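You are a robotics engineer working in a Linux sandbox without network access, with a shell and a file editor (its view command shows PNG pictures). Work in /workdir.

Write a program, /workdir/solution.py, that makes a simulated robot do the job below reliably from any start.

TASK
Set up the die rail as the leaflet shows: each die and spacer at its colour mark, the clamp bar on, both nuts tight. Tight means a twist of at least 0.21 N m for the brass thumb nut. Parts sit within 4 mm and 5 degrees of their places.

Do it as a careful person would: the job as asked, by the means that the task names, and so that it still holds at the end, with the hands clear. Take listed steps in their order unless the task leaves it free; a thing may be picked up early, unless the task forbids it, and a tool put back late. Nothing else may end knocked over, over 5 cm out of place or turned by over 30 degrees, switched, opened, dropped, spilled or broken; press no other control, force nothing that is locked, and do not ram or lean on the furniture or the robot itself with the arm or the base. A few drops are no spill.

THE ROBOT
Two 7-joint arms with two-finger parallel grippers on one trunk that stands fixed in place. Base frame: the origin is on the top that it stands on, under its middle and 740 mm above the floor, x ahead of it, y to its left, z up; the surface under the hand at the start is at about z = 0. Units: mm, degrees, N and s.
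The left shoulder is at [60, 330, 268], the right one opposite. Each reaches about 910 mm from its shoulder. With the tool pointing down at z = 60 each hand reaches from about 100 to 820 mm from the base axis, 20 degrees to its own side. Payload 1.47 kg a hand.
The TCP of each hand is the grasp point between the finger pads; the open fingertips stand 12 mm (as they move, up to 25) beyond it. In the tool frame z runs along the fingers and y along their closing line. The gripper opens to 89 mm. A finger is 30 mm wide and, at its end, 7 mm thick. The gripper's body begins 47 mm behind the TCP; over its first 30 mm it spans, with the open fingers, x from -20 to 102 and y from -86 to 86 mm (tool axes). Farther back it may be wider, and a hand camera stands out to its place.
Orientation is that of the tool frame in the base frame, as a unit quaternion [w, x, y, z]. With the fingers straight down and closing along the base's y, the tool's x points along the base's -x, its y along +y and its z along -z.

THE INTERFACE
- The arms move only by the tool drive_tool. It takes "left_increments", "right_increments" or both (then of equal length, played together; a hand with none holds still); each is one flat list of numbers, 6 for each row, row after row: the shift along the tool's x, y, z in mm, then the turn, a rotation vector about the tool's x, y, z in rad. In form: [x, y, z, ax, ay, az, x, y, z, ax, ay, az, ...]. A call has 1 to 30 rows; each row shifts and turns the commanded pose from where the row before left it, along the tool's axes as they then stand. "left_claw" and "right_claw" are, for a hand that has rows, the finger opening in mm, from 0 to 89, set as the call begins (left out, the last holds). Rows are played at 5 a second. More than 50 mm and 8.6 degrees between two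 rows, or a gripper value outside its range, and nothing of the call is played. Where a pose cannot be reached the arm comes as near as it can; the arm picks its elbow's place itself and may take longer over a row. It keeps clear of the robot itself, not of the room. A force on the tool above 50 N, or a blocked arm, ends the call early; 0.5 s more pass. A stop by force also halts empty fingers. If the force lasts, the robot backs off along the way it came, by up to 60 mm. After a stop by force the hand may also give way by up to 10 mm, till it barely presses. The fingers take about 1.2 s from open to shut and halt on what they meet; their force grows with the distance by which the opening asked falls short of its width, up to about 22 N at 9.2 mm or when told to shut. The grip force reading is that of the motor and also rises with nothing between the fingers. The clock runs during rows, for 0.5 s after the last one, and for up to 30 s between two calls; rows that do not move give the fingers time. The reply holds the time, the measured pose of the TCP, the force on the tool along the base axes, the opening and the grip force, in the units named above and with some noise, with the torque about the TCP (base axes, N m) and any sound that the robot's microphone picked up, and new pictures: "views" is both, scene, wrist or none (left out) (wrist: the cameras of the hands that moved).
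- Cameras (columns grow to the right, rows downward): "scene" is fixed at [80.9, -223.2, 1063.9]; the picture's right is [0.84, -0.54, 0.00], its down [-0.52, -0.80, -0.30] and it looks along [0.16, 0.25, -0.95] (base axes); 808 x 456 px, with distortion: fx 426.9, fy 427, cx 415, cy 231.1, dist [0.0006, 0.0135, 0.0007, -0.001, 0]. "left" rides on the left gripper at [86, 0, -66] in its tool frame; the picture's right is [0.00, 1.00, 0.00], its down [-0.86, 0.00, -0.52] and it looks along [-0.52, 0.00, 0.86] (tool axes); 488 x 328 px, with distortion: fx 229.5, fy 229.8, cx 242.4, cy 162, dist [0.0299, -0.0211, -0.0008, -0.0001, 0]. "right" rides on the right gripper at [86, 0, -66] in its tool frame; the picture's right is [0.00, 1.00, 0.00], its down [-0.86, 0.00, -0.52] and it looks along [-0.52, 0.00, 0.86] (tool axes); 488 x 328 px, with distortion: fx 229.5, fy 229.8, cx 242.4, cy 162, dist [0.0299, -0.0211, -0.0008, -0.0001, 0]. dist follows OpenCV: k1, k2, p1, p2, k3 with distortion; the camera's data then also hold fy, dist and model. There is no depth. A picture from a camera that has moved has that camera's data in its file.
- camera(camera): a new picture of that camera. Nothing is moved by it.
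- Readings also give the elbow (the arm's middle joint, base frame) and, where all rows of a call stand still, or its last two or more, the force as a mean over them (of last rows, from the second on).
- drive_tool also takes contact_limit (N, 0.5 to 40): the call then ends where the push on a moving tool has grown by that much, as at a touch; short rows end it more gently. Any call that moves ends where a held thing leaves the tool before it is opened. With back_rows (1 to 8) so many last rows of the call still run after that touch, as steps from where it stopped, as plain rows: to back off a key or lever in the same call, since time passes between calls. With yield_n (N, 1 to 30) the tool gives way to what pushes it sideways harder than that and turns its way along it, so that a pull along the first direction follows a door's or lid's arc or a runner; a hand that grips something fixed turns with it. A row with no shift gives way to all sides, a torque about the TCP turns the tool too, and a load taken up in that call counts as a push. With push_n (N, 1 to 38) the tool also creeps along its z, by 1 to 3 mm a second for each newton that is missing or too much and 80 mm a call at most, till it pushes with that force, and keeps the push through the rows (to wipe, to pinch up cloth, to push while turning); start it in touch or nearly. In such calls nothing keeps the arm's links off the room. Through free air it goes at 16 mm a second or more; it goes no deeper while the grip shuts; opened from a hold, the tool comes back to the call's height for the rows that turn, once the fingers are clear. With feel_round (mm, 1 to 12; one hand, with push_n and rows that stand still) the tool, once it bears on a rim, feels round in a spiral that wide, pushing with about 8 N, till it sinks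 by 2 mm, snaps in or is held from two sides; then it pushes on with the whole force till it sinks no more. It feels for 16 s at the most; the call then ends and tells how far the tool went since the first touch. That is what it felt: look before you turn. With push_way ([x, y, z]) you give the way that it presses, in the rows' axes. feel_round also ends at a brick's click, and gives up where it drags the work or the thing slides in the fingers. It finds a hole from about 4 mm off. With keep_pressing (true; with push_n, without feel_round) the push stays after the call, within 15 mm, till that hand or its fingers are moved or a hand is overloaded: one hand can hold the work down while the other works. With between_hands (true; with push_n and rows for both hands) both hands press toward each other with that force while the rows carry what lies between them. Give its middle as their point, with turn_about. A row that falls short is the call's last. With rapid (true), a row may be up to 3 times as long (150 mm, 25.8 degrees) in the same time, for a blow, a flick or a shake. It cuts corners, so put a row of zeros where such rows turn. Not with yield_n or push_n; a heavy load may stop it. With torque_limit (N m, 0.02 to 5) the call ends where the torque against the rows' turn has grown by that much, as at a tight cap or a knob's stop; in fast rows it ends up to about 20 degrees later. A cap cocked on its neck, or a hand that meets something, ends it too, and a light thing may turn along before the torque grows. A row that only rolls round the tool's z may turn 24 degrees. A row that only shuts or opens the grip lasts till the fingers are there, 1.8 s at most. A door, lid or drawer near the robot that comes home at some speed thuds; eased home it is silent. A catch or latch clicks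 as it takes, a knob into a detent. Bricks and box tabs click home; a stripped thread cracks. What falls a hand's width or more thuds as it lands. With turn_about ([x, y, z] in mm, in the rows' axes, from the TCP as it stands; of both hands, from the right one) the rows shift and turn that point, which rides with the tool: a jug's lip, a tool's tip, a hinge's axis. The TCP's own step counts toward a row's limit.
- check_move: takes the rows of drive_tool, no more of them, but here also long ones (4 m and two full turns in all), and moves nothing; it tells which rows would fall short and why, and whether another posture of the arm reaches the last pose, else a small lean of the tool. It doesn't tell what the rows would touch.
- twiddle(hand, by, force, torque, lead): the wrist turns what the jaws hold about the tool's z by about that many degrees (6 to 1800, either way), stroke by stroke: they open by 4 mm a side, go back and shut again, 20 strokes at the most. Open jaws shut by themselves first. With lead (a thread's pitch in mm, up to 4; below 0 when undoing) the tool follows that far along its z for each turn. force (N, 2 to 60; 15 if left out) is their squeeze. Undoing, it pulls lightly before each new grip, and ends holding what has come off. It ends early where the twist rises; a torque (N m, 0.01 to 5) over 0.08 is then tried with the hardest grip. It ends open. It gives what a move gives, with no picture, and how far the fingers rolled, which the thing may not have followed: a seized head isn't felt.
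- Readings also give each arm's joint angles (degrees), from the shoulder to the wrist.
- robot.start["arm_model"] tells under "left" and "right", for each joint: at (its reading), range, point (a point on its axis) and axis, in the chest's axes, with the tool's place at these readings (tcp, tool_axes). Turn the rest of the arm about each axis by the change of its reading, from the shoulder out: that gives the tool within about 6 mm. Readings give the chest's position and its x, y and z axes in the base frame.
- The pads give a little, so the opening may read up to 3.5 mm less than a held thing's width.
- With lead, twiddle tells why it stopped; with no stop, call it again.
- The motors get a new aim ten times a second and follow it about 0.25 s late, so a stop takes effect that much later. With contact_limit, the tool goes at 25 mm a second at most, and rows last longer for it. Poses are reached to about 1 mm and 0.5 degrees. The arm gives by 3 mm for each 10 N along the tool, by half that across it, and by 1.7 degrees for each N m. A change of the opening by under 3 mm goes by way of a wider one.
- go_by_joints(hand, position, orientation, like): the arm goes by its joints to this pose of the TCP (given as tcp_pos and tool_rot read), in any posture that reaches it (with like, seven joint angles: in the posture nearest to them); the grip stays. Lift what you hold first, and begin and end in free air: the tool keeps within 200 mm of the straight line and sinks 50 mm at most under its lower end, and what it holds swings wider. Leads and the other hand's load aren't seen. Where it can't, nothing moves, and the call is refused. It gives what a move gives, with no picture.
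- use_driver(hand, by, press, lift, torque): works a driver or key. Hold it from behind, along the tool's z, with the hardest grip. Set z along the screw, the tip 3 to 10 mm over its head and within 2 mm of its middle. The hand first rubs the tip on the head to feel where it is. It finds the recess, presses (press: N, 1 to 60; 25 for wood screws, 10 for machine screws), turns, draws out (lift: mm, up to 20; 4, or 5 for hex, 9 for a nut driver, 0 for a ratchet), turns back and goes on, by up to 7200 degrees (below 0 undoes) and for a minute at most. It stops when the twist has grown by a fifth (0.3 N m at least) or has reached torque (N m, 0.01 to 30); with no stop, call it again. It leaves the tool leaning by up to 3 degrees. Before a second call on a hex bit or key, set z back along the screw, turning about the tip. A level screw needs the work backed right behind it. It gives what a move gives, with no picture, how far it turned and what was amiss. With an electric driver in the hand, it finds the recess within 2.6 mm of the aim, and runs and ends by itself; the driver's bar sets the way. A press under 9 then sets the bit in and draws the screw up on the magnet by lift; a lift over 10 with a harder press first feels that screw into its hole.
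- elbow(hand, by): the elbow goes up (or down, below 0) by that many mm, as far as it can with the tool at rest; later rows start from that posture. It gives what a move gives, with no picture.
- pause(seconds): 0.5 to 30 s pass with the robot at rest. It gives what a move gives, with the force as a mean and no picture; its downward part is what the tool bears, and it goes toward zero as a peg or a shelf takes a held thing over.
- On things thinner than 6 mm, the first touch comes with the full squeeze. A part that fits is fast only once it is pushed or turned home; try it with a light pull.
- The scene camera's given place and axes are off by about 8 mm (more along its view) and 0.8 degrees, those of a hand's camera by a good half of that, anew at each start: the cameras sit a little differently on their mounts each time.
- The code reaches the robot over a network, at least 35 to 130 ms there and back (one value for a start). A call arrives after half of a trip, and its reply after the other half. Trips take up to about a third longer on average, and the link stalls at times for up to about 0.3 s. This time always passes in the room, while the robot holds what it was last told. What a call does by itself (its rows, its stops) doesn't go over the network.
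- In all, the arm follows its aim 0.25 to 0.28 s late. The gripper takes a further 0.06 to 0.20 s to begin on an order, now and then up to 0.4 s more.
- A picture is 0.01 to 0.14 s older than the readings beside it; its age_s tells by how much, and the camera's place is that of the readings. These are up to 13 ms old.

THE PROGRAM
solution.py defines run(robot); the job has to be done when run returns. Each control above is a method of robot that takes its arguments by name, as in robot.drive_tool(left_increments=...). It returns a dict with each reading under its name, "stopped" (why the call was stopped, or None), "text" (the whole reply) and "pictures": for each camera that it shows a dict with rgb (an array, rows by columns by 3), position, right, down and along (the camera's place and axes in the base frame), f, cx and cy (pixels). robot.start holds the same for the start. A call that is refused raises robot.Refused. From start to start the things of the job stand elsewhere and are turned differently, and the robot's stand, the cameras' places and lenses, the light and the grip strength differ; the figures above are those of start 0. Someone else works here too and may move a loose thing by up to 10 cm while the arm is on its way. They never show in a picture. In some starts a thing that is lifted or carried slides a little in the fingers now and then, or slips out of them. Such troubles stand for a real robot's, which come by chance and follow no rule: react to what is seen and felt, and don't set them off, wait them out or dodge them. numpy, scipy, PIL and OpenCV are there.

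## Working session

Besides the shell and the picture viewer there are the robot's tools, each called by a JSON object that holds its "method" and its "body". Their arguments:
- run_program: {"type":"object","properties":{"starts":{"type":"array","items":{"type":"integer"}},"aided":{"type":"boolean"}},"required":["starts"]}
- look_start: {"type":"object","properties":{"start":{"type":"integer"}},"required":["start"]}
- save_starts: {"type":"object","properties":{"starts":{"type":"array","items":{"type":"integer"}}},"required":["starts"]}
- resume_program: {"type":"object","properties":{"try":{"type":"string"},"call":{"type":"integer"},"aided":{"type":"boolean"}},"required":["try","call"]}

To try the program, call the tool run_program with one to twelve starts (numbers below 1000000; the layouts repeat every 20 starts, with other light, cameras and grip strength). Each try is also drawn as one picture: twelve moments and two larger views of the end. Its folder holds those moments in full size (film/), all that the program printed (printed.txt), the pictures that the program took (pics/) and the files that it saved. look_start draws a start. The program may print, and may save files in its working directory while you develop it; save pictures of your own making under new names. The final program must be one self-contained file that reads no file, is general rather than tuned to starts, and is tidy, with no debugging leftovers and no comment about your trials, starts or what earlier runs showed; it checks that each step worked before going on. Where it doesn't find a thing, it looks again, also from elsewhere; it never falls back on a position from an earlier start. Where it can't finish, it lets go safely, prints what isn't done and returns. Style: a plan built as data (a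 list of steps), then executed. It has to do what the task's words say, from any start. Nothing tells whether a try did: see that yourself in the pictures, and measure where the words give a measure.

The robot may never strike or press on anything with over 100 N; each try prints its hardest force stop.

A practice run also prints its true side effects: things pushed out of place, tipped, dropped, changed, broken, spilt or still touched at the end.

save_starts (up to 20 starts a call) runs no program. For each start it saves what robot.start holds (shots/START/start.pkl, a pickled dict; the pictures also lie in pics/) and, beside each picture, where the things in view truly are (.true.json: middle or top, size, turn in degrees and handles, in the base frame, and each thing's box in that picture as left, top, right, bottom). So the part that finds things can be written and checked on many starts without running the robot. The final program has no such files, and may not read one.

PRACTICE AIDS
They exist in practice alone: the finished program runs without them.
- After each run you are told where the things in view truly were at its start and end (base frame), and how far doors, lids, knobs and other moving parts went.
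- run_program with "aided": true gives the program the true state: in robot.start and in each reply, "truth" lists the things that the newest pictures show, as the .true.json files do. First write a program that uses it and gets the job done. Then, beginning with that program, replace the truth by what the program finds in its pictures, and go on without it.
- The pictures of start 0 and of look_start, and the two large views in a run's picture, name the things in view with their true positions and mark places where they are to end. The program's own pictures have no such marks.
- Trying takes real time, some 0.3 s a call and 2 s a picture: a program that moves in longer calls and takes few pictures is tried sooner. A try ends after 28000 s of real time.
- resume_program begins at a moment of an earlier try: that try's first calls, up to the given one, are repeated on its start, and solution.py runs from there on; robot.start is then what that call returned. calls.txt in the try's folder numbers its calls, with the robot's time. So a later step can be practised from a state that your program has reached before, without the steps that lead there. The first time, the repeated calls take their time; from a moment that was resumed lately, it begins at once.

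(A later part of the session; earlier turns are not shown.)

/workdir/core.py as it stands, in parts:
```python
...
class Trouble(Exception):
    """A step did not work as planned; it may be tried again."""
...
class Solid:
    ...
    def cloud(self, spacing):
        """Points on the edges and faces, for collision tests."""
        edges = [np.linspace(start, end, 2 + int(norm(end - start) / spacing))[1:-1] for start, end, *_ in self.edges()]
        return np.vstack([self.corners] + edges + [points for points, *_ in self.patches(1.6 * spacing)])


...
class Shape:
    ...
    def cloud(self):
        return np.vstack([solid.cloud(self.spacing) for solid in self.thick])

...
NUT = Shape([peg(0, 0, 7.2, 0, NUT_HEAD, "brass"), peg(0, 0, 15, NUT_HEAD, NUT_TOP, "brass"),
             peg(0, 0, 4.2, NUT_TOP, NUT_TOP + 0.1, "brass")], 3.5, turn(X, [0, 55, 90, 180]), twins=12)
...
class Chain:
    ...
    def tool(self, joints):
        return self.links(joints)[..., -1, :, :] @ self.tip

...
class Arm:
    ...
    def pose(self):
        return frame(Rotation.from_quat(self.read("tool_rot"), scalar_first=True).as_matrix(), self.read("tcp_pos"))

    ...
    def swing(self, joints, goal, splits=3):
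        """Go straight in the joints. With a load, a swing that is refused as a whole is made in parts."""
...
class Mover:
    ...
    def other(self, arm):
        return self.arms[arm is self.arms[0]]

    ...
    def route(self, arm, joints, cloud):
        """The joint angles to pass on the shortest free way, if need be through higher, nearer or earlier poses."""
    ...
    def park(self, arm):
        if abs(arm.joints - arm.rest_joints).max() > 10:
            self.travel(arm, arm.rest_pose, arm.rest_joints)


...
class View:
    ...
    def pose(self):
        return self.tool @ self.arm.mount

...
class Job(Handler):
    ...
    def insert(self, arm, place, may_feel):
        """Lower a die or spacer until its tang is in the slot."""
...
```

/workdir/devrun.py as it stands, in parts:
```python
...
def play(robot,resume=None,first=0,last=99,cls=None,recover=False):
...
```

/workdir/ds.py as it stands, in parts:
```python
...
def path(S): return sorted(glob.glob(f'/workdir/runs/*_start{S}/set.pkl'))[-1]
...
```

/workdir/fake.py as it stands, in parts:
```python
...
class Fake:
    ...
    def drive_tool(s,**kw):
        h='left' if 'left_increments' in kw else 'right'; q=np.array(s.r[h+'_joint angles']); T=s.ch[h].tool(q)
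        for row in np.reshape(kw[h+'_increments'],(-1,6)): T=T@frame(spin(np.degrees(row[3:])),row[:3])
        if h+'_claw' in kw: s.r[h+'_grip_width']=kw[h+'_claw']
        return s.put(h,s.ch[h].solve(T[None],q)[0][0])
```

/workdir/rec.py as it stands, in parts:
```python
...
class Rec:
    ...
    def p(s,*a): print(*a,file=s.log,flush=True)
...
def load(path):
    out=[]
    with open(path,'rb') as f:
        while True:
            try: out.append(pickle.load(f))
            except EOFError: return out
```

{"method": "run_program", "body": {"starts": [14,0,3,8,10,11,15,17], "aided": true}}

```text
start 14: the program ran to its end; ended at 1246 s after 653 calls; force stops 0; side effects: none; picture: runs/034_start14/film.png
truly, at the start (base frame, mm): green-marked die middle [229.0, 425.0, 26.0], turned 149.0 degrees; gap spacer middle [295.0, 282.0, 19.0], turned 23.0 degrees; purple-marked die middle [355.0, 406.0, 24.0], turned -106.0 degrees; white-marked die middle [357.0, 465.0, 26.0], turned 19.0 degrees; yellow-marked die middle [47.0, -218.0, 26.0], turned -154.0 degrees; blue-marked die middle [428.0, -339.0, 26.0], turned 141.0 degrees; gap spacer middle [361.0, -198.0, 20.0], turned -123.0 degrees; red-marked die middle [576.0, -271.0, 26.0], turned 69.0 degrees; clamp bar middle [363.0, 44.0, 36.0], turned -88.0 degrees; brass thumb nut middle [433.0, 38.0, 17.0], turned 61.0 degrees; brass thumb nut middle [427.0, -89.0, 11.0], turned -36.0 degrees; die block middle [335.0, 344.0, 10.0], turned -90.0 degrees; leaflet middle [579.0, 40.0, 133.0], turned -90.0 degrees; bar rest middle [392.0, 45.0, 8.0], turned -88.0 degrees; die block middle [335.0, -265.0, 10.0], turned -90.0 degrees
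truly, at the end (base frame, mm): green-marked die middle [275.0, 9.0, 40.0], turned 90.0 degrees; gap spacer middle [275.0, 91.0, 34.0], turned -90.0 degrees; purple-marked die middle [275.0, -91.0, 40.0], turned 90.0 degrees; white-marked die middle [275.0, 119.0, 40.0], turned 90.0 degrees; yellow-marked die middle [275.0, -54.0, 40.0], turned -90.0 degrees; blue-marked die middle [275.0, 161.0, 40.0], turned -90.0 degrees; gap spacer middle [275.0, -24.0, 34.0], turned -90.0 degrees; red-marked die middle [275.0, 51.0, 40.0], turned -90.0 degrees; clamp bar middle [248.0, 41.0, 54.0], turned -90.0 degrees; brass thumb nut middle [249.0, 227.0, 50.0], turned 49.0 degrees; brass thumb nut middle [249.0, -147.0, 50.0], turned -56.0 degrees; die block middle [335.0, 344.0, 10.0], turned -90.0 degrees
done 1645

start 0: the program ran to its end; ended at 1131 s after 454 calls; force stops 0; side effects: none; picture: runs/034_start0/film.png
truly, at the start (base frame, mm): green-marked die middle [136.0, 125.0, 26.0], turned 169.0 degrees; gap spacer middle [302.0, 349.0, 30.0], turned -94.0 degrees; purple-marked die middle [377.0, 343.0, 36.0], turned -94.0 degrees; white-marked die middle [446.0, 220.0, 26.0], turned -54.0 degrees; yellow-marked die middle [308.0, -404.0, 26.0], turned 15.0 degrees; blue-marked die middle [285.0, -309.0, 36.0], turned -86.0 degrees; gap spacer middle [459.0, -400.0, 20.0], turned -177.0 degrees; red-marked die middle [562.0, -326.0, 26.0], turned -180.0 degrees; clamp bar middle [429.0, -23.0, 36.0], turned -92.0 degrees; brass thumb nut middle [496.0, 48.0, 11.0], turned 37.0 degrees; brass thumb nut middle [495.0, -133.0, 11.0], turned -1.0 degrees; bar rest middle [458.0, -24.0, 8.0], turned -92.0 degrees; leaflet middle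 [629.0, -10.0, 133.0], turned -90.0 degrees; die block middle [322.0, -307.0, 10.0], turned -86.0 degrees; die block middle [339.0, 346.0, 10.0], turned -94.0 degrees
truly, at the end (base frame, mm): green-marked die middle [325.0, -41.0, 40.0], turned 90.0 degrees; gap spacer middle [325.0, 41.0, 34.0], turned -90.0 degrees; purple-marked die middle [325.0, -141.0, 40.0], turned -90.0 degrees; white-marked die middle [325.0, 69.0, 40.0], turned -90.0 degrees; yellow-marked die middle [325.0, -104.0, 40.0], turned 90.0 degrees; blue-marked die middle [325.0, 111.0, 40.0], turned -90.0 degrees; gap spacer middle [325.0, -74.0, 34.0], turned -90.0 degrees; red-marked die middle [325.0, 1.0, 40.0], turned -90.0 degrees; clamp bar middle [299.0, -9.0, 54.0], turned -90.0 degrees; brass thumb nut middle [299.0, 177.0, 50.0], turned 55.0 degrees; brass thumb nut middle [299.0, -197.0, 50.0], turned -7.0 degrees; die block middle [338.0, 346.0, 10.0], turned -94.0 degrees; die block middle [322.0, -307.0, 10.0], turned -86.0 degrees
done 1494

start 3: the program ran to its end; ended at 1166 s after 460 calls; force stops 0; side effects: none; picture: runs/034_start3/film.png
truly, at the start (base frame, mm): green-marked die middle [262.0, 327.0, 25.0], turned -31.0 degrees; gap spacer middle [275.0, 466.0, 20.0], turned 91.0 degrees; purple-marked die middle [419.0, 518.0, 26.0], turned 69.0 degrees; white-marked die middle [522.0, 501.0, 26.0], turned 169.0 degrees; yellow-marked die middle [157.0, -43.0, 26.0], turned -19.0 degrees; blue-marked die middle [244.0, -244.0, 36.0], turned -94.0 degrees; gap spacer middle [335.0, -305.0, 19.0], turned 176.0 degrees; red-marked die middle [475.0, -139.0, 26.0], turned -103.0 degrees; clamp bar middle [388.0, 67.0, 22.0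], turned 86.0 degrees; brass thumb nut middle [494.0, 234.0, 11.0], turned 119.0 degrees; brass thumb nut middle [479.0, 28.0, 17.0], turned -94.0 degrees; die block middle [385.0, 396.0, 10.0], turned -90.0 degrees; bar rest middle [453.0, 65.0, 8.0], turned -94.0 degrees; die block middle [282.0, -246.0, 10.0], turned -94.0 degrees; leaflet middle [629.0, 90.0, 133.0], turned -90.0 degrees
truly, at the end (base frame, mm): green-marked die middle [325.0, 59.0, 40.0], turned 90.0 degrees; gap spacer middle [325.0, 141.0, 34.0], turned 90.0 degrees; purple-marked die middle [325.0, -41.0, 40.0], turned -90.0 degrees; white-marked die middle [325.0, 169.0, 40.0], turned -90.0 degrees; yellow-marked die middle [325.0, -5.0, 40.0], turned -90.0 degrees; blue-marked die middle [325.0, 211.0, 40.0], turned -90.0 degrees; gap spacer middle [325.0, 26.0, 34.0], turned -90.0 degrees; red-marked die middle [325.0, 101.0, 40.0], turned -90.0 degrees; clamp bar middle [299.0, 89.0, 54.0], turned 90.0 degrees; brass thumb nut middle [300.0, 277.0, 50.0], turned 93.0 degrees; brass thumb nut middle [300.0, -97.0, 50.0], turned -148.0 degrees; die block middle [385.0, 396.0, 10.0], turned -90.0 degrees
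7 seat (6,) trouble: no longer in its place: yellow die
done 1526

start 8: the program ran to its end; ended at 1249 s after 406 calls; force stops 0; side effects: none; picture: runs/034_start8/film.png
truly, at the start (base frame, mm): green-marked die middle [204.0, 180.0, 26.0], turned -44.0 degrees; gap spacer middle [347.0, 183.0, 20.0], turned -153.0 degrees; purple-marked die middle [457.0, 269.0, 36.0], turned -99.0 degrees; white-marked die middle [476.0, 185.0, 26.0], turned 26.0 degrees; yellow-marked die middle [295.0, -430.0, 24.0], turned 18.0 degrees; blue-marked die middle [263.0, -492.0, 26.0], turned 40.0 degrees; gap spacer middle [395.0, -456.0, 20.0], turned -11.0 degrees; red-marked die middle [581.0, -323.0, 26.0], turned 147.0 degrees; clamp bar middle [416.0, -14.0, 36.0], turned -91.0 degrees; brass thumb nut middle [494.0, -40.0, 17.0], turned -109.0 degrees; brass thumb nut middle [469.0, -192.0, 11.0], turned -104.0 degrees; die block middle [385.0, -365.0, 10.0], turned -90.0 degrees; bar rest middle [445.0, -14.0, 8.0], turned -91.0 degrees; leaflet middle [629.0, -60.0, 133.0], turned -90.0 degrees; die block middle [420.0, 275.0, 10.0], turned -99.0 degrees
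truly, at the end (base frame, mm): green-marked die middle [325.0, -91.0, 40.0], turned -90.0 degrees; gap spacer middle [325.0, -9.0, 34.0], turned -90.0 degrees; purple-marked die middle [325.0, -191.0, 40.0], turned -90.0 degrees; white-marked die middle [325.0, 19.0, 40.0], turned 90.0 degrees; yellow-marked die middle [325.0, -154.0, 40.0], turned 90.0 degrees; blue-marked die middle [325.0, 61.0, 40.0], turned 90.0 degrees; gap spacer middle [325.0, -124.0, 34.0], turned 90.0 degrees; red-marked die middle [325.0, -49.0, 40.0], turned -90.0 degrees; clamp bar middle [298.0, -59.0, 54.0], turned -90.0 degrees; brass thumb nut middle [299.0, 127.0, 50.0], turned -103.0 degrees; brass thumb nut middle [299.0, -247.0, 50.0], turned -122.0 degrees; die block middle [385.0, -365.0, 10.0], turned -90.0 degrees
done 1603

start 10: the program ran to its end; ended at 1204 s after 524 calls; force stops 0; side effects: none; picture: runs/034_start10/film.png
truly, at the start (base frame, mm): green-marked die middle [190.0, 312.0, 26.0], turned -73.0 degrees; gap spacer middle [347.0, 295.0, 30.0], turned -90.0 degrees; purple-marked die middle [522.0, 364.0, 26.0], turned -105.0 degrees; white-marked die middle [454.0, 373.0, 26.0], turned 102.0 degrees; yellow-marked die middle [183.0, -138.0, 26.0], turned 110.0 degrees; blue-marked die middle [252.0, -398.0, 26.0], turned -160.0 degrees; gap spacer middle [402.0, -417.0, 20.0], turned 179.0 degrees; red-marked die middle [468.0, -186.0, 26.0], turned -89.0 degrees; clamp bar middle [401.0, 40.0, 36.0], turned 87.0 degrees; brass thumb nut middle [460.0, 142.0, 11.0], turned 172.0 degrees; brass thumb nut middle [460.0, -27.0, 17.0], turned -91.0 degrees; die block middle [385.0, 295.0, 10.0], turned -90.0 degrees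; leaflet middle [609.0, 2.0, 133.0], turned -90.0 degrees; bar rest middle [431.0, 9.0, 8.0], turned -91.0 degrees; die block middle [385.0, -315.0, 10.0], turned -90.0 degrees
truly, at the end (base frame, mm): green-marked die middle [325.0, -41.0, 40.0], turned -90.0 degrees; gap spacer middle [325.0, 41.0, 34.0], turned -90.0 degrees; purple-marked die middle [325.0, -141.0, 40.0], turned 90.0 degrees; white-marked die middle [325.0, 69.0, 40.0], turned 90.0 degrees; yellow-marked die middle [325.0, -104.0, 40.0], turned 90.0 degrees; blue-marked die middle [325.0, 111.0, 40.0], turned -90.0 degrees; gap spacer middle [325.0, -74.0, 34.0], turned -90.0 degrees; red-marked die middle [325.0, 1.0, 40.0], turned -90.0 degrees; clamp bar middle [299.0, -9.0, 54.0], turned 90.0 degrees; brass thumb nut middle [300.0, 177.0, 50.0], turned 171.0 degrees; brass thumb nut middle [300.0, -197.0, 50.0], turned -154.0 degrees; die block middle [385.0, -315.0, 10.0], turned -90.0 degrees
done 1585

start 11: the program ran to its end; ended at 1196 s after 475 calls; force stops 0; side effects: none; picture: runs/034_start11/film.png
truly, at the start (base frame, mm): green-marked die middle [106.0, 60.0, 26.0], turned 75.0 degrees; gap spacer middle [322.0, 166.0, 20.0], turned -62.0 degrees; purple-marked die middle [348.0, 32.0, 26.0], turned -38.0 degrees; white-marked die middle [464.0, 181.0, 26.0], turned 116.0 degrees; yellow-marked die middle [140.0, -478.0, 26.0], turned -85.0 degrees; blue-marked die middle [414.0, -619.0, 26.0], turned -127.0 degrees; gap spacer middle [386.0, -443.0, 20.0], turned 86.0 degrees; red-marked die middle [477.0, -405.0, 26.0], turned 145.0 degrees; clamp bar middle [410.0, -210.0, 36.0], turned -90.0 degrees; brass thumb nut middle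 [468.0, -175.0, 17.0], turned -90.0 degrees; brass thumb nut middle [486.0, -239.0, 17.0], turned -55.0 degrees; die block middle [385.0, 95.0, 10.0], turned -90.0 degrees; leaflet middle [629.0, -210.0, 133.0], turned -90.0 degrees; die block middle [385.0, -515.0, 10.0], turned -90.0 degrees; bar rest middle [439.0, -210.0, 8.0], turned -90.0 degrees
truly, at the end (base frame, mm): green-marked die middle [325.0, -241.0, 40.0], turned 90.0 degrees; gap spacer middle [325.0, -274.0, 34.0], turned -90.0 degrees; purple-marked die middle [325.0, -341.0, 40.0], turned -90.0 degrees; white-marked die middle [325.0, -131.0, 40.0], turned 90.0 degrees; yellow-marked die middle [325.0, -304.0, 40.0], turned 90.0 degrees; blue-marked die middle [325.0, -89.0, 40.0], turned -90.0 degrees; gap spacer middle [325.0, -159.0, 34.0], turned 90.0 degrees; red-marked die middle [325.0, -199.0, 40.0], turned -90.0 degrees; clamp bar middle [298.0, -209.0, 54.0], turned -90.0 degrees; brass thumb nut middle [299.0, -23.0, 50.0], turned -100.0 degrees; brass thumb nut middle [299.0, -397.0, 50.0], turned -101.0 degrees; die block middle [385.0, -515.0, 10.0], turned -90.0 degrees
done 1558

start 15: the program ran to its end; ended at 1238 s after 517 calls; force stops 0; side effects: none; picture: runs/034_start15/film.png
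truly, at the start (base frame, mm): green-marked die middle [148.0, 152.0, 26.0], turned -50.0 degrees; gap spacer middle [183.0, 338.0, 20.0], turned 10.0 degrees; purple-marked die middle [279.0, 442.0, 26.0], turned -66.0 degrees; white-marked die middle [440.0, 200.0, 26.0], turned 83.0 degrees; yellow-marked die middle [135.0, -203.0, 26.0], turned -133.0 degrees; blue-marked die middle [306.0, -368.0, 36.0], turned -79.0 degrees; gap spacer middle [380.0, -355.0, 30.0], turned -79.0 degrees; red-marked die middle [453.0, -341.0, 36.0], turned -79.0 degrees; clamp bar middle [418.0, -56.0, 36.0], turned -86.0 degrees; brass thumb nut middle [496.0, 148.0, 11.0], turned -25.0 degrees; brass thumb nut middle [478.0, -87.0, 17.0], turned -86.0 degrees; die block middle [385.0, 295.0, 10.0], turned -90.0 degrees; leaflet middle [631.0, -48.0, 133.0], turned -90.0 degrees; bar rest middle [447.0, -54.0, 8.0], turned -86.0 degrees; die block middle [343.0, -362.0, 10.0], turned -79.0 degrees
truly, at the end (base frame, mm): green-marked die middle [325.0, -41.0, 40.0], turned -90.0 degrees; gap spacer middle [325.0, 41.0, 34.0], turned -90.0 degrees; purple-marked die middle [325.0, -141.0, 40.0], turned -90.0 degrees; white-marked die middle [325.0, 69.0, 40.0], turned 90.0 degrees; yellow-marked die middle [325.0, -104.0, 40.0], turned -90.0 degrees; blue-marked die middle [325.0, 111.0, 40.0], turned -90.0 degrees; gap spacer middle [325.0, -74.0, 34.0], turned -90.0 degrees; red-marked die middle [325.0, 1.0, 40.0], turned -90.0 degrees; clamp bar middle [299.0, -9.0, 54.0], turned -90.0 degrees; brass thumb nut middle [299.0, 177.0, 50.0], turned -2.0 degrees; brass thumb nut middle [299.0, -197.0, 50.0], turned -124.0 degrees; die block middle [342.0, -362.0, 10.0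], turned -79.0 degrees
done 1598

start 17: the program ran to its end; ended at 1249 s after 409 calls; force stops 0; side effects: none; picture: runs/034_start17/film.png
truly, at the start (base frame, mm): green-marked die middle [197.0, 321.0, 26.0], turned 129.0 degrees; gap spacer middle [383.0, 330.0, 20.0], turned 161.0 degrees; purple-marked die middle [470.0, 318.0, 26.0], turned 68.0 degrees; white-marked die middle [575.0, 404.0, 26.0], turned -127.0 degrees; yellow-marked die middle [250.0, -305.0, 26.0], turned 176.0 degrees; blue-marked die middle [347.0, -215.0, 36.0], turned -90.0 degrees; gap spacer middle [419.0, -311.0, 20.0], turned -33.0 degrees; red-marked die middle [481.0, -129.0, 26.0], turned 109.0 degrees; clamp bar middle [406.0, 88.0, 36.0], turned -89.0 degrees; brass thumb nut middle [498.0, 144.0, 12.0], turned -80.0 degrees; brass thumb nut middle [474.0, 0.0, 11.0], turned 116.0 degrees; bar rest middle [435.0, 88.0, 8.0], turned -89.0 degrees; die block middle [385.0, 395.0, 10.0], turned -90.0 degrees; die block middle [385.0, -215.0, 10.0], turned -90.0 degrees; leaflet middle [638.0, -17.0, 133.0], turned -90.0 degrees
truly, at the end (base frame, mm): green-marked die middle [325.0, 59.0, 40.0], turned 90.0 degrees; gap spacer middle [325.0, 141.0, 34.0], turned 90.0 degrees; purple-marked die middle [325.0, -41.0, 40.0], turned 90.0 degrees; white-marked die middle [325.0, 169.0, 40.0], turned -90.0 degrees; yellow-marked die middle [325.0, -4.0, 40.0], turned -90.0 degrees; blue-marked die middle [325.0, 211.0, 40.0], turned -90.0 degrees; gap spacer middle [325.0, 26.0, 34.0], turned 90.0 degrees; red-marked die middle [325.0, 101.0, 40.0], turned 90.0 degrees; clamp bar middle [299.0, 91.0, 54.0], turned -90.0 degrees; brass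 thumb nut middle [299.0, 277.0, 50.0], turned 20.0 degrees; brass thumb nut middle [299.0, -97.0, 50.0], turned 96.0 degrees; die block middle [385.0, 395.0, 10.0], turned -90.0 degrees
done 1581
```

```bash
cd /workdir; cat runs/034_start0/printed.txt | tail -5; grep -h "twidd" runs/034_start0/log.txt | cut -c1-420; grep -h SEATED runs/03[34]*/log.txt | awk '{print $2,$3}' | tr -d '[' | awk '{v=($1==""?$2:$1); printf "%s ", v} NR%8==0{print ""}'; for d in runs/034*; do echo == $d; grep -nE "TROUBLE|REFUSED|SLID|GONE|DRIFT|\[\]" $d/log.txt | grep -v "clamp bar" | cut -c1-200; done
```

```text
done 1494
  422 t786 [0.0+45.6] twidd r by=720 lead=1.25 torque=0.28 -> [299.9, 177.0, 81.9] F[-0.5, -0.5, 0.4] w42.5 g0.1   t: 786.3
  423 t839 [0.0+45.5] twidd r by=720 lead=1.25 torque=0.28 -> [299.8, 177.4, 79.7] F[0.9, -0.5, -0.9] w42.5 g0.1   t: 838.6
  424 t891 [0.0+55.0] twidd r by=720 lead=1.25 torque=0.28 -> [299.8, 177.4, 77.3] F[-0.9, -0.2, -1.0] w42.5 g0.0   t: 891.1
  425 t904 [0.0+18.9] twidd r by=720 lead=1.25 torque=0.28 -> [299.7, 177.4, 77.2] F[0.6, 0.8, -0.6] w42.5 g0.2  the twist at the wrist rose to the torque asked for t: 903.6
  445 t1006 [0.0+52.5] twidd l by=720 lead=1.25 torque=0.28 -> [299.7, -196.8, 76.0] F[0.1, 0.0, 0.0] w42.0 g0.1   t: 1006.2
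  446 t1057 [0.0+50.0] twidd l by=720 lead=1.25 torque=0.28 -> [299.3, -196.9, 72.8] F[0.3, -0.3, -0.8] w42.0 g0.1   t: 1056.7
  447 t1108 [0.0+62.1] twidd l by=720 lead=1.25 torque=0.28 -> [299.0, -197.0, 70.4] F[0.4, -0.8, -0.4] w42.0 g0.0   t: 1108.5
  448 t1121 [0.0+21.7] twidd l by=720 lead=1.25 torque=0.28 -> [298.7, -197.0, 70.2] F[-0.2, -1.3, 0.7] w42.0 g0.1  the twist at the wrist rose to the torque asked for t: 1120.6
-0.89 -0.56 -1.5 -1.58 -2.04 -2.43 -1.05 -0.59 
-0.62 -1.06 -1.99 -1.98 -1.75 -0.38 -0.92 -0.77 
-1.22 -1.91 -1.98 -2.18 -2.48 0.18 -0.89 -0.73 
-1.79 -1.5 -1.89 -1.37 -2.07 -0.03 -0.4 0.63 
-0.65 -0.8 -2.11 -1.45 -0.76 0.36 -1.22 -0.38 
-0.37 -2.39 -2.22 -1.98 -1.31 0.13 -1.23 0.38 
0.11 -0.59 -1.29 -1.63 -1.51 0.46 -0.28 -0.26 
-0.67 -0.92 -1.22 -1.43 -2.13 -0.03 0.11 -0.47 
-0.69 -1.42 -1.44 -0.6 -0.86 0.31 -0.74 -1.24 
-1.24 -1.42 -1.72 -1.87 -2.04 -0.14 -0.76 -0.49 
-1.18 -0.48 -1.52 -1.66 -1.72 -0.15 0.57 -0.64 
-1.03 -1.29 -1.66 -1.67 -1.8 0.17 -1.25 -0.41 
-1.3 -1.79 -1.99 -2.1 -1.57 -0.12 0.03 0.06 
-0.69 -0.56 -1.74 -1.63 -1.6 -0.15 == runs/034_start0
== runs/034_start10
== runs/034_start11
167:SLID rot [-0. -1. -0.] shift [-0.13  0.    4.15] white die at [ 324.9 -136.3  113.6] yaw -90.1 lean 1.1 | err [-0.1 -0.3  0.6] dyaw -0.1 tilt 1
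307:SLID rot [ 0. -0.  0.] shift [ 0.96 -0.    3.2 ] yellow die at [ 186.7 -499.9  117.1] yaw 107.0 lean 21.6 | err [-0.3  2.1 -0.9] dyaw 3.0 tilt 19
310:SLID rot [-0. -0. -0.] shift [0.01 0.   3.8 ] yellow die at [ 324.3 -308.7  114.4] yaw -90.2 lean 0.1 | err [ 0.3 -2.7 -0.6] dyaw -0.2 tilt 7
== runs/034_start14
349:   REFUSED go_by_joints left position=[625.5, 295.5, 339.8] it found no way there; nothing moved [ 42. -12. -35. 130.  66.  10. -37.]
351:   REFUSED go_by_joints left position=[625.5, 295.5, 339.8] it found no way there; nothing moved [ 42. -12. -35. 130.  66.  10. -37.]
== runs/034_start15
== runs/034_start17
56:IDENT [198. 319.  29.] green die -> []
96:IDENT [189. 320.  31.] green die -> []
== runs/034_start3
251:SLID rot [-0.  0.  0.] shift [0.  0.  2.3] spacer at [ 334.9 -304.9  108. ] yaw -3.9 lean 33.5 | err [-0.1  0.1  1. ] dyaw -0.9 tilt 31
276:GONE yellow die at [156.7 -43.6  26. ] yaw -18.2 lean 0.0 | err [85.7 -8.6 -0. ] dyaw -0.2 tilt 0 area 0.41 vote -0.79
277:TROUBLE no longer in its place: yellow die ['seat', 'fetch', 'take', 'take', 'check_round']
== runs/034_start8
57:IDENT [204. 179.  26.] green die -> []
94:IDENT [209. 170.  29.] green die -> []
```

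View /workdir/runs/034_start0/film.png

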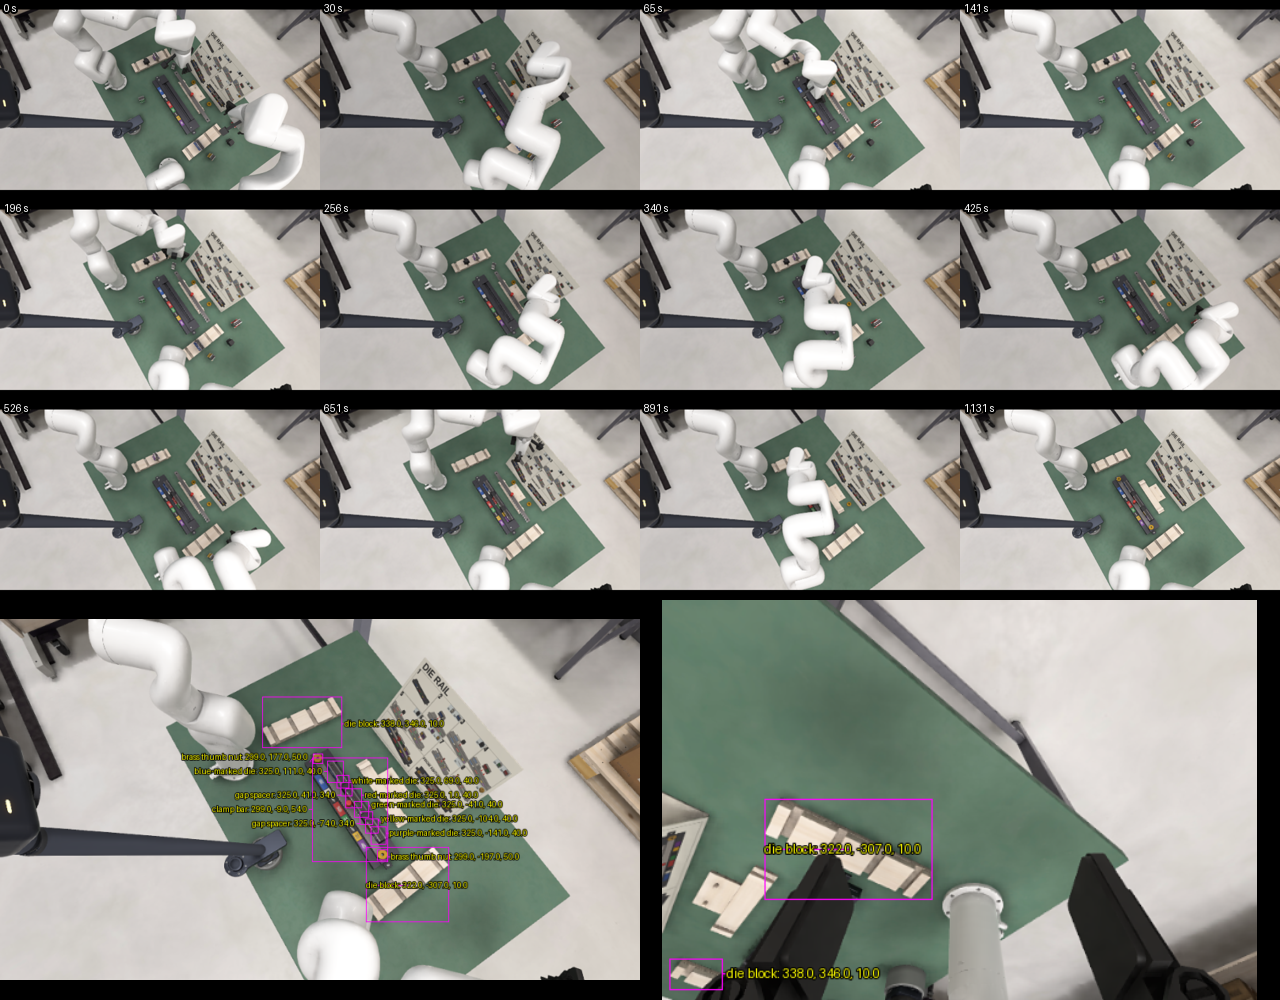

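```bash
cd /workdir && cat t29.py; cat t15.py | head -50; grep -n "IDENT" runs/034_start17/log.txt runs/034_start8/log.txt | cut -c1-220
```

```text
from devrun import *
def stats(job,t):
    ev=job.evidence(t.views,t); a,c,e=ev.terms(t.pose[None],.7,600)[:,0]
    pts=apply(t.pose,t.shape.cloud); gap=min(clearance(ev.others,pts),pts[:,2].min())
    each=[job.evidence([v],t).agreement(t.pose[None])[0] for v in t.views]
    return t.name[:6],a/t.shape.skin[2].sum(),ev.agreement(t.pose[None])[0],e/np.sqrt(a)/1,gap,min(each)
job=restore('runs/030_start19/fail5_315.pkl',None,Job)
t=[t for t in job.small if t.name=='green die'][0]; print('FALSE',stats(job,t))
rows=[]
for f in sorted(glob.glob('runs/0[23][06]_start*/ck1_*.pkl')):
    job=restore(f,None,Job)
    for t in job.small:
        if t.views: rows.append(stats(job,t))
for n in sorted({r[0] for r in rows}):
    A=np.array([r[1:] for r in rows if r[0]==n]); print(n,len(A),'min',A.min(0),'med',np.median(A,0),'max',A.max(0))
from devrun import *
from ds import overlay,sheet
import types
def grab(f): return restore(f,types.SimpleNamespace(truth=[]),Dev)
if __name__=='__main__':
    ims=[]
    for f in sys.argv[1:]:
        j=grab(f); v=j.lastview; th=[Thing('l',a.load.shape,a.pose@a.hold) for a in j.arms if a.load]
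        ims+=[overlay(v,[],2),overlay(v,th+[t for t in j.known() if t in j.small+[j.bar]]+v.robot[:1],2)]
    sheet('view/a.png',ims,2)
runs/034_start17/log.txt:39:IDENT [ 348. -217.   35.] blue die -> ['blue die at [ 347.8 -214.7   35.9] yaw -90.0 lean 0.0 | err [ 0.8  0.3 -0.1] dyaw -0.0 tilt 0']
runs/034_start17/log.txt:44:IDENT [ 484. -130.   28.] red die -> ['red die at [ 481.6 -128.8   25.9] yaw 110.0 lean 0.0 | err [ 0.6  0.2 -0.1] dyaw 1.0 tilt 0']
runs/034_start17/log.txt:50:IDENT [469. 318.  27.] purple die -> ['purple die at [470.1 317.7  25.7] yaw 67.3 lean 0.0 | err [ 0.1 -0.3 -0.3] dyaw -0.7 tilt 0']
runs/034_start17/log.txt:56:IDENT [198. 319.  29.] green die -> []
runs/034_start17/log.txt:61:IDENT [382. 329.  21.] spacer -> ['spacer at [383.  330.2  20.2] yaw 161.3 lean 0.0 | err [-0.   0.2  0.2] dyaw 0.3 tilt 0']
runs/034_start17/log.txt:67:IDENT [ 249. -305.   27.] yellow die -> ['yellow die at [ 250.  -304.7   25.9] yaw -3.4 lean 0.0 | err [ 0.   0.3 -0.1] dyaw 0.6 tilt 0']
runs/034_start17/log.txt:73:IDENT [572. 404.  30.] white die -> ['white die at [574.8 404.   26.1] yaw 52.3 lean 0.0 | err [-0.2 -0.   0.1] dyaw -0.7 tilt 0']
runs/034_start17/log.txt:79:IDENT [474.   1.  11.] thumb nut -> ['thumb nut at [474.3   0.2  11.3] yaw 126.4 lean 0.0 | err [0.3 0.2 0.3] dyaw 10.4 tilt 0']
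runs/034_start17/log.txt:85:IDENT [ 417. -312.   25.] green die -> ['spacer at [ 418.3 -311.    19.9] yaw -32.8 lean 0.0 | err [-0.7  0.  -0.1] dyaw 0.2 tilt 0']
runs/034_start17/log.txt:91:IDENT [500. 148.  15.] thumb nut -> ['thumb nut at [497.6 144.3  12.7] yaw 91.6 lean 58.9 | err [-0.4  0.3  0.7] dyaw -8.4 tilt 57']
runs/034_start17/log.txt:96:IDENT [189. 320.  31.] green die -> []
runs/034_start17/log.txt:119:IDENT [201. 258.  30.] green die -> ['green die at [194.5 249.   25.1] yaw 127.6 lean 33.3 | err [ 0.5 -0.   1.1] dyaw 0.6 tilt 34']
runs/034_start17/log.txt:405:IDENT [430. 560.  11.] thumb nut -> ['thumb nut at [430.3 560.1  10.5] yaw -139.3 lean 0.0 | err [ 0.3  0.1 -0.5] dyaw -41.3 tilt 0']
runs/034_start8/log.txt:40:IDENT [ 263. -491.   30.] blue die -> ['blue die at [ 263.  -491.5   26.1] yaw -139.6 lean 0.0 | err [-0.   0.5  0.1] dyaw 0.4 tilt 0']
runs/034_start8/log.txt:46:IDENT [ 578. -322.   29.] red die -> ['red die at [ 580.9 -322.6   26.9] yaw -33.1 lean 0.0 | err [-0.1  0.4  0.9] dyaw -0.1 tilt 0']
runs/034_start8/log.txt:52:IDENT [456. 270.  37.] purple die -> ['purple die at [457.4 269.1  36.2] yaw 81.5 lean 0.0 | err [0.4 0.1 0.2] dyaw 0.5 tilt 0']
runs/034_start8/log.txt:57:IDENT [204. 179.  26.] green die -> []
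runs/034_start8/log.txt:62:IDENT [347. 182.  23.] spacer -> ['spacer at [346.8 182.7  20.3] yaw 27.0 lean 0.0 | err [-0.2 -0.3  0.3] dyaw 0.0 tilt 0']
runs/034_start8/log.txt:67:IDENT [476. 186.  27.] yellow die -> ['white die at [475.7 185.   26.1] yaw -154.0 lean 0.0 | err [-0.3 -0.   0.1] dyaw -0.0 tilt 0']
runs/034_start8/log.txt:73:IDENT [ 467. -192.   12.] thumb nut -> ['thumb nut at [ 468.7 -191.8   11.7] yaw -148.9 lean 0.0 | err [-0.3  0.2  0.7] dyaw -44.9 tilt 0']
runs/034_start8/log.txt:78:IDENT [ 299. -434.   26.] green die -> ['yellow die at [ 294.9 -429.8   25.6] yaw 18.1 lean 33.4 | err [-0.1  0.2  1.6] dyaw 0.1 tilt 34']
runs/034_start8/log.txt:83:IDENT [ 395. -456.   20.] spacer -> ['spacer at [ 395.  -456.4   20.6] yaw -10.5 lean 0.0 | err [-0.  -0.4  0.6] dyaw 0.5 tilt 0']
runs/034_start8/log.txt:88:IDENT [497. -36.  18.] thumb nut -> ['thumb nut at [494.2 -39.8  17.7] yaw 146.3 lean 0.0 | err [0.2 0.2 0.7] dyaw 75.3 tilt 0']
runs/034_start8/log.txt:94:IDENT [209. 170.  29.] green die -> []
runs/034_start8/log.txt:119:IDENT [128. 191.  26.] green die -> ['green die at [128.1 190.3  26.1] yaw -43.2 lean 0.0 | err [0.1 0.3 0.1] dyaw -0.2 tilt 0']
runs/034_start8/log.txt:242:IDENT [ 480. -130.   26.] red die -> ['red die at [ 479.6 -131.9   26.7] yaw 0.0 lean 0.0 | err [-0.4 -0.9  0.7] dyaw 0.0 tilt 0']
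```

```bash
cd /workdir && for f in runs/0[23]*/log.txt; do if grep -q "slipped out" $f; then echo == $f; grep -B3 "TROUBLE.*slipped out" $f | cut -c1-250; fi; done; grep -h -c "GONE" runs/03*/log.txt | tr '\n' ' '
```

```text
== runs/022_start4/log.txt
  146 t368 [0.0+2.1] drive l left=[0.0, 0.0, 0.0, 0.0, 0.0, 0.0] left_claw=0.0 -> [509.2, 358.4, 48.4] F[0.6, 0.7, -0.3] w24.1 g26.8   
  147 t371 [0.0+1.8] drive l left=[-0.0, 0.0, -15.0, 0.0, -0.0, -0.0] contact_limit=18 -> [509.5, 358.2, 63.7] F[-0.6, 0.0, -1.9] w24.1 g26.4   
  148 t373 [0.0+1.9] drive l left=[-0.0, 0.0, -77.4, 0.0, -0.0, -0.0] -> [510.1, 357.8, 141.6] F[0.2, -0.4, 0.7] w0.0 g21.8  stopped in row 8 (left hand): the held thing left the tool; the commanded pose is now the measured one 
TROUBLE the white die slipped out of the fingers ['seat', 'fetch', 'take', 'take', 'move', 'glide', 'drive', 'call']
== runs/026_start4/log.txt
  125 t344 [0.0+2.0] drive l left=[0.0, 0.0, 0.0, 0.0, 0.0, 0.0] left_claw=0.0 -> [565.1, 263.7, 33.6] F[0.2, 0.2, 0.8] w23.7 g27.3   
  126 t346 [0.0+2.5] drive l left=[-10.7, 0.1, -10.5, 0.0, -0.0, 0.0] contact_limit=18 -> [565.0, 264.5, 49.0] F[0.7, -0.6, -2.1] w23.7 g27.1   
  127 t348 [0.1+2.1] drive l left=[-55.0, 0.3, -54.4, 0.0, -0.0, 0.0] -> [564.7, 264.5, 124.0] F[-0.7, 0.4, -0.9] w0.1 g21.4  stopped in row 8 (left hand): the held thing left the tool; the commanded pose is now the measured one 
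TROUBLE the white die slipped out of the fingers ['seat', 'fetch', 'take', 'take', 'move', 'glide', 'drive', 'call']
== runs/030_start19/log.txt
  303 t548 [0.0+1.9] drive r right=[0.0, 0.0, 0.0, 0.0, 0.0, 0.0] views=wrist -> [82.1, 200.7, 128.0] F[0.3, -0.8, -2.7] w34.8 g27.9   
held green die at [ 80.6 204.  118.1] yaw -156.8 lean 0.2 | err [-0.4  0.   0.1] dyaw 0.2 tilt 0
  304 t551 [0.3+2.2] go_by r position=[520.0, -158.9, 188.5] -> [520.6, -160.3, 188.8] F[-0.5, -0.4, 0.7] w0.0 g19.6 13.0 stopped (right hand): the held thing left the tool; the commanded pose is now the measured one 
TROUBLE the green die slipped out of the fingers ['seat', 'fetch', 'put_on_table', 'carry', 'hover', 'travel', 'swing', 'call']
== runs/030_start9/log.txt
  544 t714 [3.0+3.0] drive r right=[-0.2, -0.3, 44.9, 0.0, 0.0, -0.5] contact_limit=6 -> [408.1, -135.9, 41.1] F[0.4, -0.5, -0.1] w45.6 g0.1   
  545 t716 [0.0+2.5] drive r right=[0.0, 0.0, 0.0, 0.0, 0.0, 0.0] right_claw=0.0 -> [408.1, -135.9, 41.2] F[0.9, -0.2, 0.6] w28.7 g27.8   
  546 t719 [0.0+2.3] drive r right=[0.0, 0.0, -15.0, -0.0, 0.0, 0.0] contact_limit=18 -> [407.8, -136.3, 56.2] F[-0.4, 0.3, -0.4] w0.0 g17.6  stopped in row 8 (right hand): the held thing left the tool; the commanded pose is now the measured one 
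TROUBLE the thumb nut slipped out of the fingers ['screw_nut', 'put_nut_on', 'fetch', 'take', 'take', 'move', 'glide', 'drive', 'call']
== runs/033_start19/log.txt
  324 t542 [0.0+2.6] drive r right=[0.0, 0.0, 0.0, 0.0, 0.0, 0.0] right_claw=0.0 -> [81.9, 200.0, 36.4] F[-0.4, -0.1, 0.4] w34.6 g27.4   
  325 t544 [0.0+3.0] drive r right=[-7.5, 0.0, -13.0, 0.0, 0.0, -0.0] contact_limit=18 -> [81.0, 200.1, 51.3] F[0.4, -1.0, -3.2] w34.6 g28.0   
  326 t546 [0.0+2.2] drive r right=[-38.6, 0.0, -66.9, 0.0, 0.0, -0.0] -> [82.1, 199.7, 127.5] F[0.3, 0.5, -0.5] w0.2 g20.1  stopped in row 8 (right hand): the held thing left the tool; the commanded pose is now the measured one 
TROUBLE the green die slipped out of the fingers ['seat', 'fetch', 'take', 'take', 'move', 'glide', 'drive', 'call']
== runs/033_start5/log.txt
  111 t304 [0.0+1.7] drive l left=[0.0, 0.0, 0.0, 0.0, 0.0, 0.0] left_claw=0.0 -> [584.6, 306.7, 45.4] F[0.2, 0.2, 0.8] w23.8 g21.1   
  112 t306 [0.0+2.1] drive l left=[-0.0, 0.0, -15.0, -0.0, -0.0, -0.0] contact_limit=18 -> [584.5, 306.1, 60.2] F[-0.2, -0.4, -2.1] w23.8 g21.4   
  113 t309 [0.1+2.5] drive l left=[-0.0, 0.0, -76.7, -0.0, -0.0, -0.0] -> [585.4, 306.7, 137.3] F[-0.1, -0.4, 0.5] w0.1 g17.2  stopped in row 8 (left hand): the held thing left the tool; the commanded pose is now the measured one 
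TROUBLE the white die slipped out of the fingers ['seat', 'fetch', 'take', 'take', 'move', 'glide', 'drive', 'call']
--
  520 t802 [0.0+1.8] drive l left=[0.0, 0.0, 0.0, 0.0, 0.0, 0.0] left_claw=0.0 -> [449.6, 499.5, 48.4] F[-1.1, 0.0, 0.1] w24.0 g21.1   
  521 t804 [0.0+2.1] drive l left=[-0.0, -0.0, -15.0, -0.0, 0.0, 0.0] contact_limit=18 -> [450.4, 500.2, 63.8] F[-0.3, -0.1, -3.2] w24.0 g20.6   
  522 t807 [0.0+2.3] drive l left=[-0.0, -0.0, -76.2, -0.0, 0.0, 0.0] -> [449.6, 498.8, 140.5] F[0.3, -0.6, 0.1] w0.0 g10.4   
TROUBLE the yellow die slipped out of the fingers ['seat', 'fetch', 'take', 'take', 'move', 'glide', 'drive', 'call']
== runs/033_start7/log.txt
  374 t674 [0.0+1.9] drive r right=[0.0, 0.0, 0.0, 0.0, 0.0, 0.0] views=wrist -> [439.2, -519.6, 140.2] F[-0.7, 0.2, -1.5] w23.9 g21.1   
SLID rot [ 0. -0.  0.] shift [ 0.03 -0.    7.3 ] spacer at [ 439.2 -519.6  104.3] yaw -90.3 lean 0.2 | err [ 0.2 -0.6  0.3] dyaw -0.3 tilt 2
  375 t676 [0.2+2.3] go_by r position=[324.8, -77.2, 147.9] -> [409.4, -176.4, 146.8] F[0.0, -1.1, -0.7] w0.0 g16.9 24.0 stopped (right hand): the held thing left the tool; the commanded pose is now the measured one 
TROUBLE the spacer slipped out of the fingers ['seat', 'fetch', 'carry', 'hover', 'travel', 'swing', 'call']
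0 1 0 0 0 0 0 0 1 0 0 0 0 0 0 0 0 0 1 0 
```

```bash
cd /workdir && cat >> devrun.py <<'E'

class Dropper(Dev):
    """Practice of the recovery: lets go of chosen loads on their way."""
    drops={}
    def carry(s,way):
        key=('bar' if way.thing is s.bar else 'nut%d'%len(s.nuts) if way.thing.shape is NUT else len(s.row))
        s.pending=s.drops.pop(key,None)
        super().carry(way)
    def travel(s,arm,goal,joints):
        share=getattr(s,'pending',None)
        if share is None or not arm.load: return super().travel(arm,goal,joints)
        s.pending=None; s.park(s.other(arm)); vias=list(s.route(arm,joints,arm.cloud()))
        for via in vias: arm.swing(via,arm.chain.tool(via))
        start=arm.joints; mid=start+share*(joints-start)
        if share>0: arm.swing(mid,arm.chain.tool(mid))
        s.r.p('INJECT drop',arm.load.name,share,arm.pose[:3,3])
        k=arm.side
        s.r.drive_tool(**{k+'_increments':[0.]*18,k+'_claw':arm.opening+8}); arm.reading=s.r.drive_tool(**{k+'_increments':[0.]*30,k+'_claw':0.})
        thing,arm.load=arm.load,None
        if share<1: arm.swing(joints,goal)
        arm.load=thing; arm.joints_before=start
        raise Trouble('the %s slipped out of the fingers'%thing.name)
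def play_drops(robot,keys,**k):
    seed=int(os.getcwd().split('start')[-1].split('_')[0]); g=np.random.default_rng(seed)
    Dropper.drops={(int(g.integers(8)) if key=='die' else key):float(g.choice([0,.3,.6,.8,.9,1.])) for key in keys}
    print(Dropper.drops); return play(robot,cls=Dropper,**k)
E
cat > solution.py <<'E'
import sys; sys.path.insert(0,'/workdir')
from devrun import *
def run(robot): play_drops(robot,['die','die','bar','nut1'])
E
```

```text
(no output)
```

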